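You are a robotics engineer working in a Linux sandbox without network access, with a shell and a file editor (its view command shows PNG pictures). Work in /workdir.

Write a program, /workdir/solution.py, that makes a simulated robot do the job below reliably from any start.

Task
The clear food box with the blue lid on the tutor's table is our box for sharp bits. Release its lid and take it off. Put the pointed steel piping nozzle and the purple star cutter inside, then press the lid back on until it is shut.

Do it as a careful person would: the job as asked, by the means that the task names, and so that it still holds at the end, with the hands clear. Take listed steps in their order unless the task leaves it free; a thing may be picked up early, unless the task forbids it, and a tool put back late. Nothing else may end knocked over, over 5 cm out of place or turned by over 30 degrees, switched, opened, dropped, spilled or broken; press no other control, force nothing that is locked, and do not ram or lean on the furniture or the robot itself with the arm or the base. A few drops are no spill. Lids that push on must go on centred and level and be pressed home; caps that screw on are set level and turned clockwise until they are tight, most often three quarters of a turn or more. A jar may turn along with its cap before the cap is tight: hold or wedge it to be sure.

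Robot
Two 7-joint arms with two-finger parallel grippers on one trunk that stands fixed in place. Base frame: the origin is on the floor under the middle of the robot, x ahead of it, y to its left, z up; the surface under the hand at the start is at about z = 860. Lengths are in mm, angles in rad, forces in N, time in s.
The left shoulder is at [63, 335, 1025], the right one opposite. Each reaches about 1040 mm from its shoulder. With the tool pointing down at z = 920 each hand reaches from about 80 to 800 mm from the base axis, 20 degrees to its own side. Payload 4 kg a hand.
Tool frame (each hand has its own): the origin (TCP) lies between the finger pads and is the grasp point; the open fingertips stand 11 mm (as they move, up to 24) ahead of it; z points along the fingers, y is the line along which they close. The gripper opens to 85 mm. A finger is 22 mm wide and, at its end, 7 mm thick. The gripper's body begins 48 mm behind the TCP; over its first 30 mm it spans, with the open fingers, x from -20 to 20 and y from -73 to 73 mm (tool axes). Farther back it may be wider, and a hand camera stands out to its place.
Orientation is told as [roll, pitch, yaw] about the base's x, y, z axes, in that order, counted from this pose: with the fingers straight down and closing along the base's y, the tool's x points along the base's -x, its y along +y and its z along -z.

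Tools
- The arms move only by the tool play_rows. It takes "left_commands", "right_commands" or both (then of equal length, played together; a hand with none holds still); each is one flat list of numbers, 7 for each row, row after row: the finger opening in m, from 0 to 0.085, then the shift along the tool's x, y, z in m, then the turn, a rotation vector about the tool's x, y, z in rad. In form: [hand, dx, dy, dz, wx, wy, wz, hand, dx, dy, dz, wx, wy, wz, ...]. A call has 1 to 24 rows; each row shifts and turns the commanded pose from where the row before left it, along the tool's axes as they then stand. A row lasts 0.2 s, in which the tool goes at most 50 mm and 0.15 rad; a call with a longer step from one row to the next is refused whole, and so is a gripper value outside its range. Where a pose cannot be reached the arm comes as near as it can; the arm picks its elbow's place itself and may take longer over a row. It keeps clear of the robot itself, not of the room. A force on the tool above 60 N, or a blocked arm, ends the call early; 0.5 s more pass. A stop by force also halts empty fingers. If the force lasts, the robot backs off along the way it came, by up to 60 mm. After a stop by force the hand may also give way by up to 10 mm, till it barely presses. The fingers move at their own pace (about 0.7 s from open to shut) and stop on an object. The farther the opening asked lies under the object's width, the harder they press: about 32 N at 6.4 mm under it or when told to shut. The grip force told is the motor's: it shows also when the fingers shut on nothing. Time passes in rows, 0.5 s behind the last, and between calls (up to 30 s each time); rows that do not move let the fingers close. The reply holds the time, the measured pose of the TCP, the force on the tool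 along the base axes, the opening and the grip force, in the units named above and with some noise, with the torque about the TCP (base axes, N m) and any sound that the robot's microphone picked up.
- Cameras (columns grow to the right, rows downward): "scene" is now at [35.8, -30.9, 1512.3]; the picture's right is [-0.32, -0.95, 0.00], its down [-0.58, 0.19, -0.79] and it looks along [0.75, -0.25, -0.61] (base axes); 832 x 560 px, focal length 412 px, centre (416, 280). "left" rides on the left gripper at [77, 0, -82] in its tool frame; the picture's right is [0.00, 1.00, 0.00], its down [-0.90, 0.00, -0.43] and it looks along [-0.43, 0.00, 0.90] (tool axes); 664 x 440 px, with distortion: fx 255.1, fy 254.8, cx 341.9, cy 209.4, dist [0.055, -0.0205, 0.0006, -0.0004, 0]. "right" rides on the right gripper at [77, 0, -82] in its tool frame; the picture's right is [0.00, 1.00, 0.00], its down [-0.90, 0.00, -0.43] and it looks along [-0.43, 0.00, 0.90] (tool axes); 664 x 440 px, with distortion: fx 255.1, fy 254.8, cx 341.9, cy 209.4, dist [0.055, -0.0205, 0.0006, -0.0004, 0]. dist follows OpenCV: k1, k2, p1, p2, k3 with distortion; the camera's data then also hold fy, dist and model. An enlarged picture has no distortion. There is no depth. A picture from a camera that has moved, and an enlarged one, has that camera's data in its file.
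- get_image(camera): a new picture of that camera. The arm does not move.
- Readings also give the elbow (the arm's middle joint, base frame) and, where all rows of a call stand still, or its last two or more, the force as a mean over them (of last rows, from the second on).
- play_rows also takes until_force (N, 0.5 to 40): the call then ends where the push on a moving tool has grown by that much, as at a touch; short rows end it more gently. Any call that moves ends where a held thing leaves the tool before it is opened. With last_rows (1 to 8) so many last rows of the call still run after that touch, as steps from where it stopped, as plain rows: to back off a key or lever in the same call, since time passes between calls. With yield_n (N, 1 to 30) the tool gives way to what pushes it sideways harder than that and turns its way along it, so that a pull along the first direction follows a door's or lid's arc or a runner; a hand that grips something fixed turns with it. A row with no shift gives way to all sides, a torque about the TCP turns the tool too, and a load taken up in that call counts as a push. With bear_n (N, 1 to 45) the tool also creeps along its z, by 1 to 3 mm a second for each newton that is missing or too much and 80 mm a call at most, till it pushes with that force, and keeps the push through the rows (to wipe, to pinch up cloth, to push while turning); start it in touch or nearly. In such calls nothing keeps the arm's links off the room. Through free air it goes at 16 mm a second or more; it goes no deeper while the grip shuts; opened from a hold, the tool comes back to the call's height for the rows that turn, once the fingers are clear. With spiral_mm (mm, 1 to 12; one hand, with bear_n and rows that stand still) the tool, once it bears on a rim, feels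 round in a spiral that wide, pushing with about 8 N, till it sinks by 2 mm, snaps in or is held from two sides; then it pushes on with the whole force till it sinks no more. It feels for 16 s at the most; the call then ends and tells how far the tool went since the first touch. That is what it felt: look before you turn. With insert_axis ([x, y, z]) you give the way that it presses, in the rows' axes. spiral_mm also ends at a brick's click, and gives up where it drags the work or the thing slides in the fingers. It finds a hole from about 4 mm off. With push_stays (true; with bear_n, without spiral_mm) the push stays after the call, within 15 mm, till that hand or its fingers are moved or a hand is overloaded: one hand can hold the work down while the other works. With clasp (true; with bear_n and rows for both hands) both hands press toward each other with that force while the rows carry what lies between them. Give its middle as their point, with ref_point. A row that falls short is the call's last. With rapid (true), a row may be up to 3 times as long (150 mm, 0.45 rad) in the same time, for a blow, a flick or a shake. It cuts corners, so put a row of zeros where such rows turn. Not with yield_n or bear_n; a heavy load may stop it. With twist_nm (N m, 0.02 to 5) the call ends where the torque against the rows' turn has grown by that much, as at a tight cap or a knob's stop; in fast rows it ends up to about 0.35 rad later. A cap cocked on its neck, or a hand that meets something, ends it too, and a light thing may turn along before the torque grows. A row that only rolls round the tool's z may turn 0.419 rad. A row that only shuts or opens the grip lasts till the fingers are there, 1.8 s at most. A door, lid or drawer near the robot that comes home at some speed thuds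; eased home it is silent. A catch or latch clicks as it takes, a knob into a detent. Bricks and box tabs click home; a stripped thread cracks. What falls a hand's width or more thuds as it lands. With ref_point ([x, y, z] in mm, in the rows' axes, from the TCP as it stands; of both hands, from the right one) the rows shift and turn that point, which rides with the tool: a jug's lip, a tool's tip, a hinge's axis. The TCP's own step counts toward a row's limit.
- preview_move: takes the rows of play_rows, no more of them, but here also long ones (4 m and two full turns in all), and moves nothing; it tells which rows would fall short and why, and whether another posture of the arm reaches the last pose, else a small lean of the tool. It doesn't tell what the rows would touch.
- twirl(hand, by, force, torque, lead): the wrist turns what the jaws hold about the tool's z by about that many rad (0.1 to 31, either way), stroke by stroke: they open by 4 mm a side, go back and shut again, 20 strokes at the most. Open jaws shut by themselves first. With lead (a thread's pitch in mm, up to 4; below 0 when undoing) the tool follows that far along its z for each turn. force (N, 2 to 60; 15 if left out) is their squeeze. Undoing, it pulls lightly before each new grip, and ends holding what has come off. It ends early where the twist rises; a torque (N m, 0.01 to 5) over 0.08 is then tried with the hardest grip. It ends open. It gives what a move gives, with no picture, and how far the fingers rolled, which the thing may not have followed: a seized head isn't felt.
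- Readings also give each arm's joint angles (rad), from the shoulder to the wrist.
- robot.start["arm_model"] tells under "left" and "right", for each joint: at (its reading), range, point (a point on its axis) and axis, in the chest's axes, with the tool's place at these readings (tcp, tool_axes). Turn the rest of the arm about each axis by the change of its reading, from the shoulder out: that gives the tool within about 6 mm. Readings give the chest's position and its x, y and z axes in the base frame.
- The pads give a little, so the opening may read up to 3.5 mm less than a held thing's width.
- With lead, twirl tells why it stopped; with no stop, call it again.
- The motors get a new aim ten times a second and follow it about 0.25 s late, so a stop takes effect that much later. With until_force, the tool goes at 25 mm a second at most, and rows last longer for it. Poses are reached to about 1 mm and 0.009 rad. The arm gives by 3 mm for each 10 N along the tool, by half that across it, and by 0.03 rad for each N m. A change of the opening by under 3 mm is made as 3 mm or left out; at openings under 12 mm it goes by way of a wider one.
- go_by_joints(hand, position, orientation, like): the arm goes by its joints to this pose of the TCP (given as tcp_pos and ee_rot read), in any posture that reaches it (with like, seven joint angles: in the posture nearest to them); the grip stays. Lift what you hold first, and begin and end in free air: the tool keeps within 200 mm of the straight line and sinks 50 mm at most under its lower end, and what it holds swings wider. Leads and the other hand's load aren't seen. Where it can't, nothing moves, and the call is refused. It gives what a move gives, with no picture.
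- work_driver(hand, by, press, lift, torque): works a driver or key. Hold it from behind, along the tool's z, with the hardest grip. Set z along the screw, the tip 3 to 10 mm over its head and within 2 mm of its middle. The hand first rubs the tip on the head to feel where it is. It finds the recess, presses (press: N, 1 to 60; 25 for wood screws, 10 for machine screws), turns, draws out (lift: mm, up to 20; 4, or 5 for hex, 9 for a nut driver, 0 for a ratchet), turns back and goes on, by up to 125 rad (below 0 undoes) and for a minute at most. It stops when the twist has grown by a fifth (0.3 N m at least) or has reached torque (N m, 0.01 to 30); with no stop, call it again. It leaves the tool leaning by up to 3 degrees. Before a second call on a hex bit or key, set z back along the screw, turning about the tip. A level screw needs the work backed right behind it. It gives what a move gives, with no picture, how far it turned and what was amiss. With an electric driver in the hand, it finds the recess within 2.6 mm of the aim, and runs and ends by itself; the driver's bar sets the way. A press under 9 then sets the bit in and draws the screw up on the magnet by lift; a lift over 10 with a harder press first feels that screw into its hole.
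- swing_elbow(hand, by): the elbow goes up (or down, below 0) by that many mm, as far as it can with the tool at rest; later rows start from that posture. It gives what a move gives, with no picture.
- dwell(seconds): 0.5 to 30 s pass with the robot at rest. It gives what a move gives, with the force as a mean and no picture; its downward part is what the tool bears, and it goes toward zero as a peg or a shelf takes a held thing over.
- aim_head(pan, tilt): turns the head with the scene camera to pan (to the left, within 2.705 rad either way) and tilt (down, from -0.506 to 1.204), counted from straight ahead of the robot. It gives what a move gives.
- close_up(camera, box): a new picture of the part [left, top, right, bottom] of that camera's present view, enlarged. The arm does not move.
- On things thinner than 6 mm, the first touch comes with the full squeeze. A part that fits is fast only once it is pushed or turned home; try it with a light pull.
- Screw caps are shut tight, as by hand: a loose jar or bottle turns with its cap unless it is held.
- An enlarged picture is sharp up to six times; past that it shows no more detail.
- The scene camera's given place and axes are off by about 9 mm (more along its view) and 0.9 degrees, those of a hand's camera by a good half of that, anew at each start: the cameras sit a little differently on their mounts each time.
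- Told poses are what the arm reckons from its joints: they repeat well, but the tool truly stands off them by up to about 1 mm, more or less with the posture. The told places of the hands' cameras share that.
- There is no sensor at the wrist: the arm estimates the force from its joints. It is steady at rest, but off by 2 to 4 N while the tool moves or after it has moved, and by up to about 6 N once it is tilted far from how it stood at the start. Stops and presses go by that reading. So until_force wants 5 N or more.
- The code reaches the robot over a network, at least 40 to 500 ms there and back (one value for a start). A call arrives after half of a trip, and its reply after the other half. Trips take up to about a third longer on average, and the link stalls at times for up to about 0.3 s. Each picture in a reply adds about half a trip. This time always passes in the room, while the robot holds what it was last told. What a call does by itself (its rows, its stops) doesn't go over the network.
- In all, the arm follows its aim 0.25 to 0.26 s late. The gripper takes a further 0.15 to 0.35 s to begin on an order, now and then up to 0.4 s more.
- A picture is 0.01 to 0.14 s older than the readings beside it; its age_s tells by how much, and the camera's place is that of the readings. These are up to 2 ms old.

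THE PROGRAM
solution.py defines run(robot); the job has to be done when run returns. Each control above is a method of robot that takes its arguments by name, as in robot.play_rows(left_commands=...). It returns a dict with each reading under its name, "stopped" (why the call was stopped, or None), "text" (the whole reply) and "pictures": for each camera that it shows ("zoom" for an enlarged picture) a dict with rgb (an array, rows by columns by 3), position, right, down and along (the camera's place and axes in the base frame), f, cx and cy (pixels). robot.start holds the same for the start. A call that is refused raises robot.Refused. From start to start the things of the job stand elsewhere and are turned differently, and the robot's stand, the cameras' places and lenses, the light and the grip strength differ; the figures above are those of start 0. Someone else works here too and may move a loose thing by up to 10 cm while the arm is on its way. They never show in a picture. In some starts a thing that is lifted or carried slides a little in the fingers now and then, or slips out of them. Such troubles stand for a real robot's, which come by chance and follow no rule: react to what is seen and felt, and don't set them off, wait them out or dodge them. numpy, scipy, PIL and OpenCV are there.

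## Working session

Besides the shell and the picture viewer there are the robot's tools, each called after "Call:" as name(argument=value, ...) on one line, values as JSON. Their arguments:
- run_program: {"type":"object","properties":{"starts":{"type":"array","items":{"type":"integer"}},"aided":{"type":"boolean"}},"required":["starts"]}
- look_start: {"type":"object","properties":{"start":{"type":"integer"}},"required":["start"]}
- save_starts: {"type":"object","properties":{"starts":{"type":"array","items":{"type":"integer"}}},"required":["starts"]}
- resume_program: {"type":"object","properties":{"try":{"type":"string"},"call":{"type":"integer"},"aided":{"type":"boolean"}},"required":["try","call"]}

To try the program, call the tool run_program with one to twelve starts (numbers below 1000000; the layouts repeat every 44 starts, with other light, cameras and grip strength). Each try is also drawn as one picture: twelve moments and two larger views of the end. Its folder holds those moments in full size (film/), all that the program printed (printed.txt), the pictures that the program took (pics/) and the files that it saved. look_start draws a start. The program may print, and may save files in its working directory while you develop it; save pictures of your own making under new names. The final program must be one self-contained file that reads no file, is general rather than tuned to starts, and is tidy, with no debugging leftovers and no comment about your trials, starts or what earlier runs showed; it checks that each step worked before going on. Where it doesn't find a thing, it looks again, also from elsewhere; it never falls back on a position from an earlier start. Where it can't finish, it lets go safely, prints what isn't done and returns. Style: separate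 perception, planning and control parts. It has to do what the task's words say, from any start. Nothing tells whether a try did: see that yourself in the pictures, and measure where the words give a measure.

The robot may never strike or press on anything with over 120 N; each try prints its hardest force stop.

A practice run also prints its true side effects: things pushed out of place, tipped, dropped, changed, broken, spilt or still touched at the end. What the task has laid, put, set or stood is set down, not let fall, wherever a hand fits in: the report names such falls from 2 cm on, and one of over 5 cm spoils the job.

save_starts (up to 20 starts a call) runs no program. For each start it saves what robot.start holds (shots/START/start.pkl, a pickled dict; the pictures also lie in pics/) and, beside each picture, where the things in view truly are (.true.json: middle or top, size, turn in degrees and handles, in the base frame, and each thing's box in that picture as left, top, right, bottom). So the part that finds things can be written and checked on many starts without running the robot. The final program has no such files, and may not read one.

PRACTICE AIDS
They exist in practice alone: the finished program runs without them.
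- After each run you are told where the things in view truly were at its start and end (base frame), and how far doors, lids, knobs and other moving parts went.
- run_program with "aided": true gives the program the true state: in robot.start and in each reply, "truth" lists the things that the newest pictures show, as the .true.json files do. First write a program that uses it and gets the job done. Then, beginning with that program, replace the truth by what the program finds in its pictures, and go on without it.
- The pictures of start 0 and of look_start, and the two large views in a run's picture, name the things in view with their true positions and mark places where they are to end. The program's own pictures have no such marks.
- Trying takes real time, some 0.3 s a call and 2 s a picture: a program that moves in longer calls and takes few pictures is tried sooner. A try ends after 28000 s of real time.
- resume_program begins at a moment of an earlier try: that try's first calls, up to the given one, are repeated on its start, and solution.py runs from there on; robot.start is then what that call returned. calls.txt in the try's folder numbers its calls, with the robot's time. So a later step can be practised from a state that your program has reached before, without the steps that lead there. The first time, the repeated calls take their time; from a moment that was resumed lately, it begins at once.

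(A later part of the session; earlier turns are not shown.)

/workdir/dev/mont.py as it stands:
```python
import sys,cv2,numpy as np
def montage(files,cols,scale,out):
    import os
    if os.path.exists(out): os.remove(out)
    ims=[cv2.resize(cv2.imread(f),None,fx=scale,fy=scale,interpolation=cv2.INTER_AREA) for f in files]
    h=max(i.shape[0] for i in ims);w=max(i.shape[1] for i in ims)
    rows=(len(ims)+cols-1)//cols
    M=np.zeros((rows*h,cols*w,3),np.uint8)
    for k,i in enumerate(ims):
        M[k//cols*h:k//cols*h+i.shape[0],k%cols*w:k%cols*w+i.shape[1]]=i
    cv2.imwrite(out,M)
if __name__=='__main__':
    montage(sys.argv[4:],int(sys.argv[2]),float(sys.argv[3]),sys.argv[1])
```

View /tmp/m2.png

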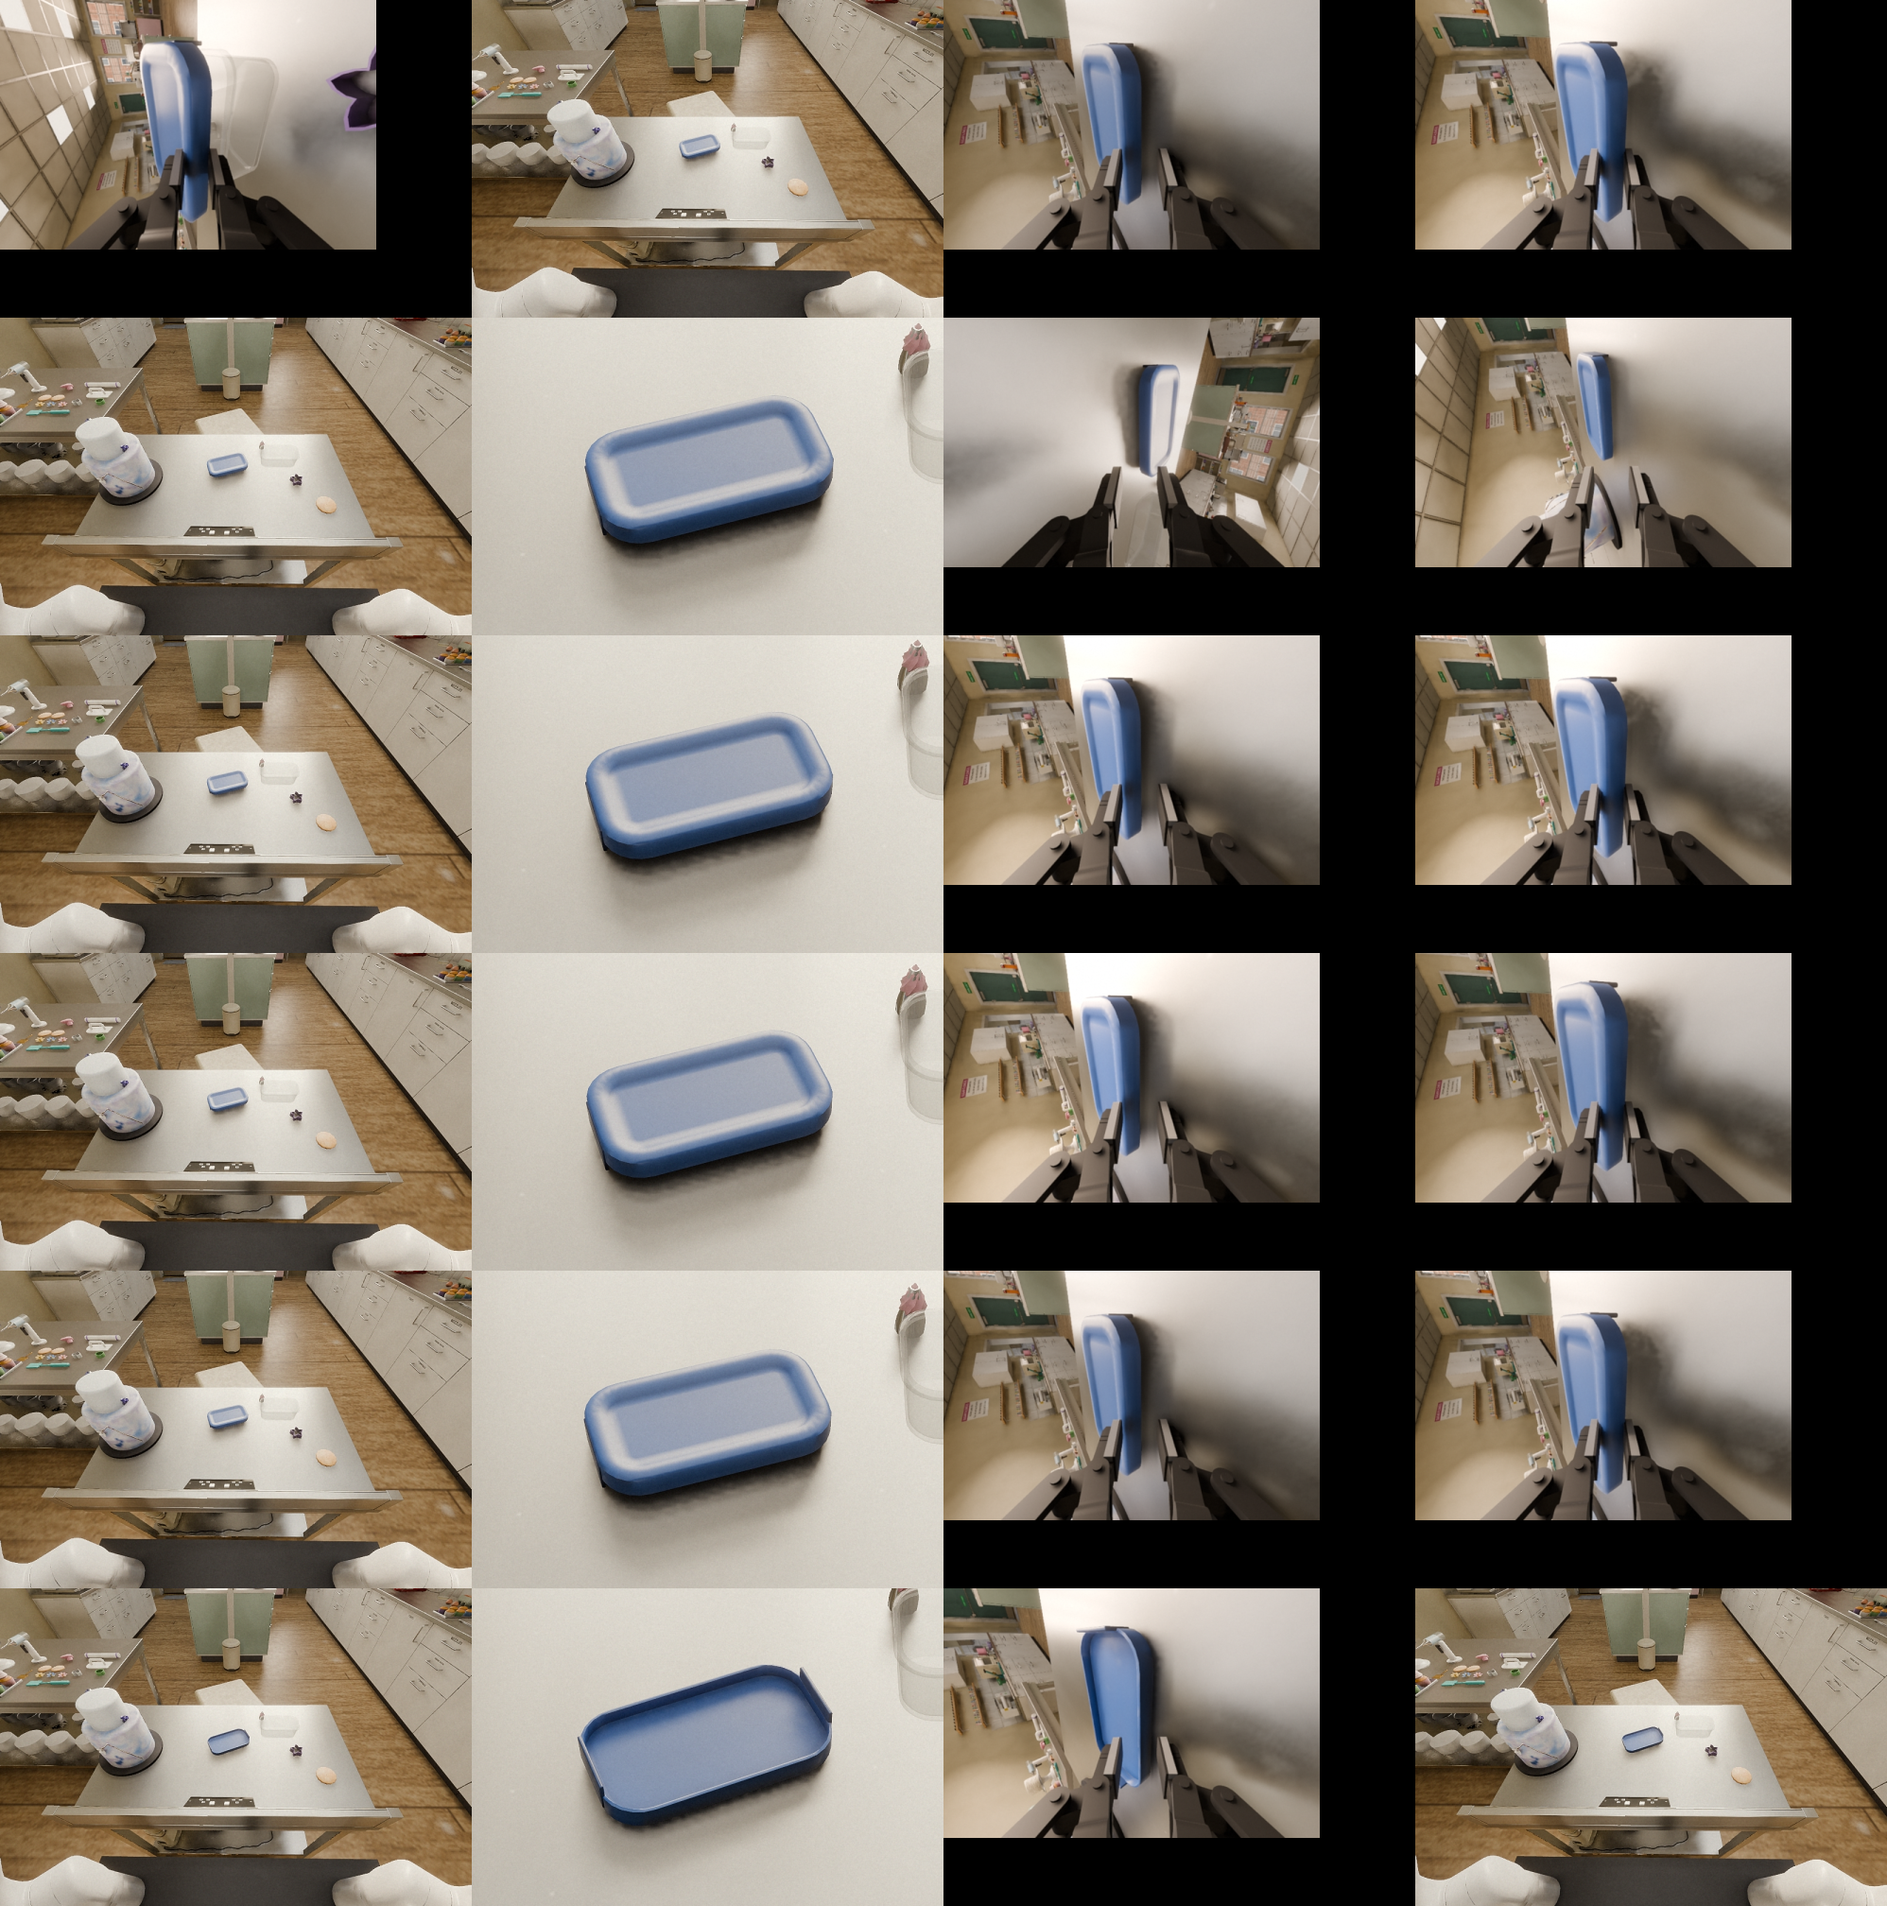

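```bash
cd /workdir && cat src/a_geometry.py
```

```text
"""Open the clear food box, put the piping nozzle and the star cutter in, and shut it again.

Lengths are in mm, angles in rad, and poses are 4 x 4 matrices in the base frame. The parts are:
geometry, perception, planning, control, and the job that ties them together.
"""
import itertools
import re
from dataclasses import dataclass, replace
from functools import partial

import cv2
import numpy as np
from scipy.optimize import least_squares
from scipy.spatial.transform import Rotation

# =====================================================================================
# Geometry
# =====================================================================================

HANDS = ('left', 'right')
SHARP_BITS = ('nozzle', 'star')
TABLE_Z = 860.0
UP = np.array([0.0, 0.0, 1.0])
FINGERS_DOWN = np.diag([-1.0, 1.0, -1.0])


class Trouble(Exception):
    """A step could not be done."""


def other_hand(hand):
    return HANDS[1 - HANDS.index(hand)]


def pose(position=(0, 0, 0), axes=None):
    T = np.eye(4)
    T[:3, 3] = position
    if axes is not None:
        T[:3, :3] = axes
    return T


def turn(x=0.0, y=0.0, z=0.0):
    """The pose that only turns, by this rotation vector."""
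    return pose(axes=Rotation.from_rotvec([x, y, z]).as_matrix())


def shift(x=0.0, y=0.0, z=0.0):
    return pose((x, y, z))


def nudge(step):
    """The pose of a shift and a rotation vector, given as six numbers."""
    return shift(*step[:3]) @ turn(*step[3:])


def step_of(T):
    return np.r_[T[:3, 3], Rotation.from_matrix(T[:3, :3]).as_rotvec()]


def inverse(T):
    return pose(-T[:3, :3].T @ T[:3, 3], T[:3, :3].T)


def apply(T, points):
    return points @ T[:3, :3].T + T[:3, 3]


def upright(x, y, z, yaw=0.0):
    return shift(x, y, z) @ turn(z=yaw)


def yaw_of(T):
    return np.arctan2(T[1, 0], T[0, 0])


def tilt_of(T):
    return np.arccos(np.clip(T[2, 2], -1, 1))


def apart(A, B):
    """Distance and angle between two poses."""
    step = step_of(inverse(A) @ B)
    return np.linalg.norm(step[:3]), np.linalg.norm(step[3:])


def levelled(T, z):
    """The level pose at the same place, z over the table."""
    return upright(*T[:2, 3], TABLE_Z + z, yaw_of(T))


def turned_like(T, other, symmetry):
    """Of the poses in which a symmetric thing looks the same, the one nearest to another pose."""
    pitch = 2 * np.pi / symmetry
    return T @ turn(z=np.round(yaw_of(inverse(T) @ other) / pitch) * pitch)


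def aim(heading, dip, roll=0.0):
    """Tool axes with the fingers pointing along a heading, dip under the horizontal.

    At roll 0 the fingers close horizontally and the camera rides on top.
    """
    along = np.array([np.cos(heading) * np.cos(dip), np.sin(heading) * np.cos(dip), -np.sin(dip)])
    closing = np.array([np.sin(heading), -np.cos(heading), 0.0])
    return pose(axes=np.column_stack([np.cross(closing, along), closing, along])) @ turn(z=roll)


def rounded_outline(half_length, half_width, radius, z, segments=6):
    """The corners of a rounded rectangle whose length lies along x."""
    points = []
    for quarter, (sx, sy) in enumerate([(1, 1), (-1, 1), (-1, -1), (1, -1)]):
        for angle in (quarter + np.linspace(0, 1, segments + 1)) * np.pi / 2:
            points.append([sx * (half_length - radius) + radius * np.cos(angle),
                           sy * (half_width - radius) + radius * np.sin(angle), z])
    return np.array(points)


def rounded_distance(points, half_length, half_width, radius):
    """Signed distance in the plane from a rounded rectangle."""
    x = np.abs(points[..., 0]) - (half_length - radius)
    y = np.abs(points[..., 1]) - (half_width - radius)
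    return np.hypot(np.maximum(x, 0), np.maximum(y, 0)) + np.minimum(np.maximum(x, y), 0) - radius


def cuboid(xs, ys, zs):
    return np.array(list(itertools.product(xs, ys, zs)), float)


def filled(xs, ys, zs, spacing):
    return cuboid(*(np.linspace(low, high, int(np.ceil((high - low) / spacing)) + 1)
                    for low, high in (xs, ys, zs)))


def stations(starts, ends, count):
    """Evenly spread poses from each start to each end, both included."""
    share = np.linspace(0, 1, count + 1)[:, None]
    turns = Rotation.from_matrix(starts[:, :3, :3].swapaxes(1, 2) @ ends[:, :3, :3]).as_rotvec()
    turned = Rotation.from_rotvec((turns[:, None] * share).reshape(-1, 3)).as_matrix()
    poses = np.repeat(starts[:, None], count + 1, 1)
    poses[..., :3, :3] = poses[..., :3, :3] @ turned.reshape(len(starts), -1, 3, 3)
    poses[..., :3, 3] += (ends - starts)[:, None, :3, 3] * share
    return poses


def raised(poses, by):
    poses = np.array(poses)
    poses[..., 2, 3] += by
    return poses


def lying_cone(rings):
    """A part of the nozzle on its side, from its rings: each a way along the axis and a radius."""
    axis = shift(-13, 0, 11.5) @ turn(y=np.pi / 2 + 0.22)
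    return apply(axis, np.vstack([rounded_outline(r, r, r, along, 3) for along, r in rings]))


def star_petals():
    spokes = np.arange(-3, 4)
    radius = (STAR_RADIUS - 0.9) * (1 - np.abs(spokes) / 6)
    angle = spokes * np.pi / 15
    flat = np.vstack([[0, 0], np.column_stack([radius * np.cos(angle), radius * np.sin(angle)])])
    petal = np.array([[x, y, z] for x, y in flat for z in (0, STAR_HEIGHT)])
    return [apply(turn(z=k * STAR_PITCH), petal) for k in range(5)]


# The things. Each has its origin under its middle; the lid's lies at its skirt's lower edge.
# A shape is a list of convex parts, each given by its corners.
TABLE_HALF = np.array([300.0, 500.0])
RIM_Z, BOX_FLOOR_Z = 61.0, 4.0
LID_SHUT_Z, LID_RESTING_Z, LID_PARKED_Z = 51.0, 53.0, 10.0
LID_HALF_WIDTH, LID_DISH_Z = 49.0, 13.0
STAR_RADIUS, STAR_HEIGHT, STAR_PITCH = 27.2, 20.0, 2 * np.pi / 5
ICING_Z, LYING_ICING_X, LYING_ICING_Z = 24.5, 15.0, 6.0
FLANGE, FLANGE_WIDTH, FLANGE_Z = (81.0, 45.0, 25.6), 6.5, 59.5

LID_SHAPE = [np.vstack([rounded_outline(84.8, 48.75, 29.4, z) for z in (0, 15.4)])]
LID_FLAPS = [cuboid([side * 83.3, side * 86.3], [-25, 25], [-LID_PARKED_Z, 10]) for side in (1, -1)]
STAR_SHAPE = star_petals()
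ON_TWO_TIPS = pose((0, -STAR_HEIGHT / 2, 22), [[0, 1, 0], [0, 0, 1], [1, 0, 0]])
TIPPED_STAR_SHAPE = [apply(ON_TWO_TIPS, petal) for petal in STAR_SHAPE]
LYING_STEEL = [lying_cone([(0, 12), (9, 11.3), (20, 8.8)])]
LYING_ICING = [lying_cone([(21, 9.5), (40, 3)])]
CAKE_SHAPE = [np.vstack([rounded_outline(r, r, r, z) for z in (0, top)])
              for r, top in [(122, 12), (100, 185), (68, 262)]]


@dataclass
class Scene:
    """What is known of the table: the poses of the things, None while one is not found.

    tipped names the nozzle if it lies on its side, and the star if it stands on two of its tips.
    boxed names the sharp bits that are in the box.
    """
    table: np.ndarray = None
    box: np.ndarray = None
    lid: np.ndarray = None
    nozzle: np.ndarray = None
    star: np.ndarray = None
    cookie: np.ndarray = None
    cake: np.ndarray = None
    tipped: frozenset = frozenset()
    boxed: frozenset = frozenset()

    def place_box(self, T):
        """Note that the box stands under a pose; the bits in it have gone along."""
        last = T if self.box is None else self.box
        self.box = turned_like(levelled(T, 0), last, 2)
        for bit in self.boxed:
            setattr(self, bit, self.box @ inverse(last) @ getattr(self, bit))

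    def slide(self, name, way):
        """Shift the lid or the box, with all that goes along."""
        for thing in moving_with(self, name):
            setattr(self, thing, shift(*way) @ getattr(self, thing))


def over_box(scene, T, margin=0.0):
    """Whether a thing's origin lies within the box's opening, seen from above."""
    return rounded_distance(apply(inverse(scene.box), T[:3, 3]), 75, 39, 20) < margin


def lid_is_parked(scene):
    return scene.lid[2, 3] < TABLE_Z + LID_PARKED_Z + 20 and tilt_of(scene.lid) < 0.14


def lid_leans(scene):
    """Whether the lid stands on the table and leans against the box."""
    return tilt_of(scene.lid) > 0.14 and over_box(scene, scene.lid, 60) and not over_box(scene, scene.lid)


def over_lid(scene, T, margin=0.0):
    """Whether a thing's origin lies within the outline of the lid, which is off the box."""
    outside = rounded_distance(apply(inverse(scene.lid), T[:3, 3]), 85, 49, 29)
    return outside < margin and not over_box(scene, scene.lid)


def lid_covers(scene, name):
    """Whether the lid has come to lie on the table where a sharp bit was last seen."""
    bit = getattr(scene, name) if name in SHARP_BITS else None
    return bit is not None and bit[2, 3] < TABLE_Z + LID_PARKED_Z and over_lid(scene, bit, 10)


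def moving_with(scene, name):
    """The things that go along when the lid or the box slides over the table."""
    if name == 'lid':
        return ['lid']
    known = [thing for thing in ('box', 'lid', *SHARP_BITS) if getattr(scene, thing) is not None]
    return [thing for thing in known if over_box(scene, getattr(scene, thing))]


def lid_is_seated(lid):
    """Whether the lid's skirt is down over the rim all round."""
    return tilt_of(lid) < 0.045 and abs(lid[2, 3] - TABLE_Z - LID_SHUT_Z) < 3.5


def lid_is_aloft(lid):
    """Whether the lid lies so high and so flat that only the box can be under it."""
    return tilt_of(lid) < 0.2 and lid[2, 3] > TABLE_Z + LID_SHUT_Z - 10


def held_up(lid, meant):
    """By how much a corner of the lid stands higher than it is meant to."""
    corners = cuboid([-75, 75], [-46, 46], [0])
    return (apply(lid, corners) - apply(meant, corners))[:, 2].max()
```

```bash
cd /workdir && P=runs/085_start7008/pics; ./py dev/mont.py /tmp/m2.png 4 0.55 $P/048_scene.png $P/049_zoom.png $P/050_zoom.png $P/051_zoom.png $P/052_zoom.png $P/103_scene.png $P/104_zoom.png $P/105_zoom.png $P/106_zoom.png $P/135_zoom.png $P/136_zoom.png $P/137_zoom.png; sed -n '/^class Tracker/,$p' src/b_perception.py
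```

```text
class Tracker:
    """Keeps the scene up to date from what is seen and heard."""

    def __init__(self, body, eyes, scene):
        self.body, self.eyes, self.scene = body, eyes, scene
        self.unmeasured = [*HANDS, 'scene']
        self.icing_rays = []

    @property
    def lid_shut(self):
        """The lid starts shut; it pops whenever it lets go and snaps whenever it shuts."""
        return [sound for sound in ['snap', *self.body.sounds] if sound in ('pop', 'snap')][-1] == 'snap'

    def measure_hand_camera(self, hand, sightings):
        """Set a hand's camera right, and with it the lid's pose, from several sightings of the shut lid.

        One sighting that does not agree with the others is left out.
        """
        if None in sightings:
            raise Trouble(f'the {hand} hand does not see the lid')
        solve = partial(solve_mount, lid=levelled(sightings[-1].pose, LID_SHUT_Z),
                        lid_spread=[30, 30, 0.2], mount_spread=[6, 6, 8] + [0.01] * 3)
        mount, lid, misfit = solve(sightings)
        if misfit > 0.8:
            mount, lid, misfit = min(map(solve, itertools.combinations(sightings, len(sightings) - 1)),
                                     key=lambda solution: solution[2])
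        if misfit > 2:
            raise Trouble(f'the views of the {hand} hand do not agree')
        self.eyes.mounts[hand] = mount
        self.scene.lid, self.scene.box = lid, levelled(lid, 0)
        self.unmeasured.remove(hand)

    def measure_head_camera(self, sighting):
        """Set the head's camera right, so that it sees the shut lid where the hands do."""
        if sighting is not None:
            self.eyes.mounts['scene'] = solve_mount([sighting], self.scene.lid, [0.3, 0.3, 0.003],
                                                    [7, 7, 11] + [0.01] * 3, 15.0)[0]
        self.unmeasured.remove('scene')

    def locate_bystanders(self, view):
        """Note the things that have no part in the job and are to be kept clear of."""
        for name, finder in [('cake', find_cake), ('cookie', find_cookie)]:
            found = finder(view, self.scene.table)
            if found is not None:
                setattr(self.scene, name, found)

    def locate(self, name, view):
        """Look for a thing in a picture and note its pose. Returns whether it was seen.

        The head sees less exactly than the hands; the loose lid apart, it only tells what was moved.
        """
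        finders = dict(lid=self.lid_pose, box=self.box_pose, star=self.star_pose, nozzle=self.nozzle_pose)
        found = finders[name](view)
        if found is None:
            return False
        last = getattr(self.scene, name)
        if last is not None and name != 'nozzle':
            flat_star = name == 'star' and name not in self.scene.tipped
            found = turned_like(found, last, 5 if flat_star else 2)
        if last is not None and view.camera == 'scene' and (name != 'lid' or self.lid_shut):
            distance, angle = apart(found, last)
            if distance < 10 and angle < 0.2:
                return True
        if name != 'box':
            setattr(self.scene, name, found)
        if name == 'box' or name == 'lid' and self.shows_box(found):
            self.scene.place_box(found)
        return True

    def shows_box(self, lid):
        """Whether the lid's place is the best that is known of the box's."""
        return self.lid_shut or lid_is_seated(lid) or lid_is_aloft(lid) and not over_box(self.scene, lid)

    def check_boxed(self, name, view):
        """Count a sharp bit as boxed if a hand's look from above shows it on the box's floor."""
        self.scene.boxed |= {name}
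        self.icing_rays = []
        self.locate('box', view)
        if not (self.locate(name, view) and over_box(self.scene, getattr(self.scene, name), 5)):
            self.scene.boxed -= {name}

    def lid_pose(self, view):
        """A lid that is shut, or lies on the table, is level at a known height; else it may lie anyhow."""
        if self.lid_shut:
            trusted = view.camera in HANDS and not self.unmeasured
            sighting = self.eyes.lid(view, LID_SHUT_Z, ON_A_LEVEL if trusted else ANYHOW)
            return sighting and on_level(sighting, LID_SHUT_Z)
        sighting = self.eyes.lid(view, np.clip(self.scene.lid[2, 3] - TABLE_Z, 20, 50), ANYHOW)
        if sighting and lid_is_parked(replace(self.scene, lid=sighting.pose)):
            return on_level(sighting, LID_PARKED_Z)
        return sighting and sighting.pose

    def box_pose(self, view):
        return self.eyes.box(view, self.scene.box)

    def ground_along(self, name, ray):
        """How high over the table the ground is on which a sharp bit is seen along a ray."""
        on_lid = LID_PARKED_Z + LID_DISH_Z
        if lid_is_parked(self.scene) and over_lid(self.scene, pose(at_height(ray, TABLE_Z + on_lid + 10)), -4):
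            return on_lid
        return BOX_FLOOR_Z * (name in self.scene.boxed)

    def star_pose(self, view):
        seen = self.eyes.star(view, partial(self.ground_along, 'star'))
        if seen is None:
            return None
        self.note_tipped('star', seen[1])
        return seen[0]

    def note_tipped(self, name, tipped):
        self.scene.tipped = self.scene.tipped | {name} if tipped else self.scene.tipped - {name}

    def nozzle_pose(self, view):
        """Two looks from one hand tell the icing's height, and so whether the nozzle stands or lies."""
        seen = self.eyes.icing(view)
        if seen is None:
            return None
        near, ray = seen
        floor = TABLE_Z + self.ground_along('nozzle', ray)
        self.icing_rays = [*self.icing_rays, ray][-2:] if view.camera in HANDS else []
        if len(self.icing_rays) == 2:
            icing, miss = meeting_point(self.icing_rays)
            if miss < 2.5 and 0 < icing[2] - floor < ICING_Z + 10:
                self.note_tipped('nozzle', icing[2] - floor < (ICING_Z + LYING_ICING_Z) / 2)
        if 'nozzle' in self.scene.tipped:
            return lying_nozzle(near, at_height(ray, floor + LYING_ICING_Z))
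        return upright(*at_height(ray, floor + ICING_Z)[:2], floor)

    def lid_has_swung(self, hand):
        """Whether the fingers are shut one above the other on the loose lid, but no longer across its edge."""
        on_lid = self.body.holds(hand) and abs(self.body.tool(hand)[2, 1]) > 0.5 and not self.lid_shut
        return on_lid and abs(self.body.gap(hand) - 20.5) > 2.2

    def lid_in_hand(self, hand, grip):
        """The tool's pose in the frame of the lid that it holds. Glare can feign a slight turn of it."""
        if self.lid_has_swung(hand):
            raise Trouble('the lid has swung in the fingers')
        view, guess = self.eyes.look(hand), self.body.tool(hand) @ inverse(grip)
        sighting = fit_lid(view, guess, ANYHOW)
        if abs(yaw_of(inverse(guess) @ sighting.pose)) < 0.055:
            sighting = fit_lid(view, guess, UNTURNED)
        if sighting.support < 0.3:
            raise Trouble('the lid is not seen in the hand')
        return inverse(sighting.pose) @ self.body.tool(hand)
```

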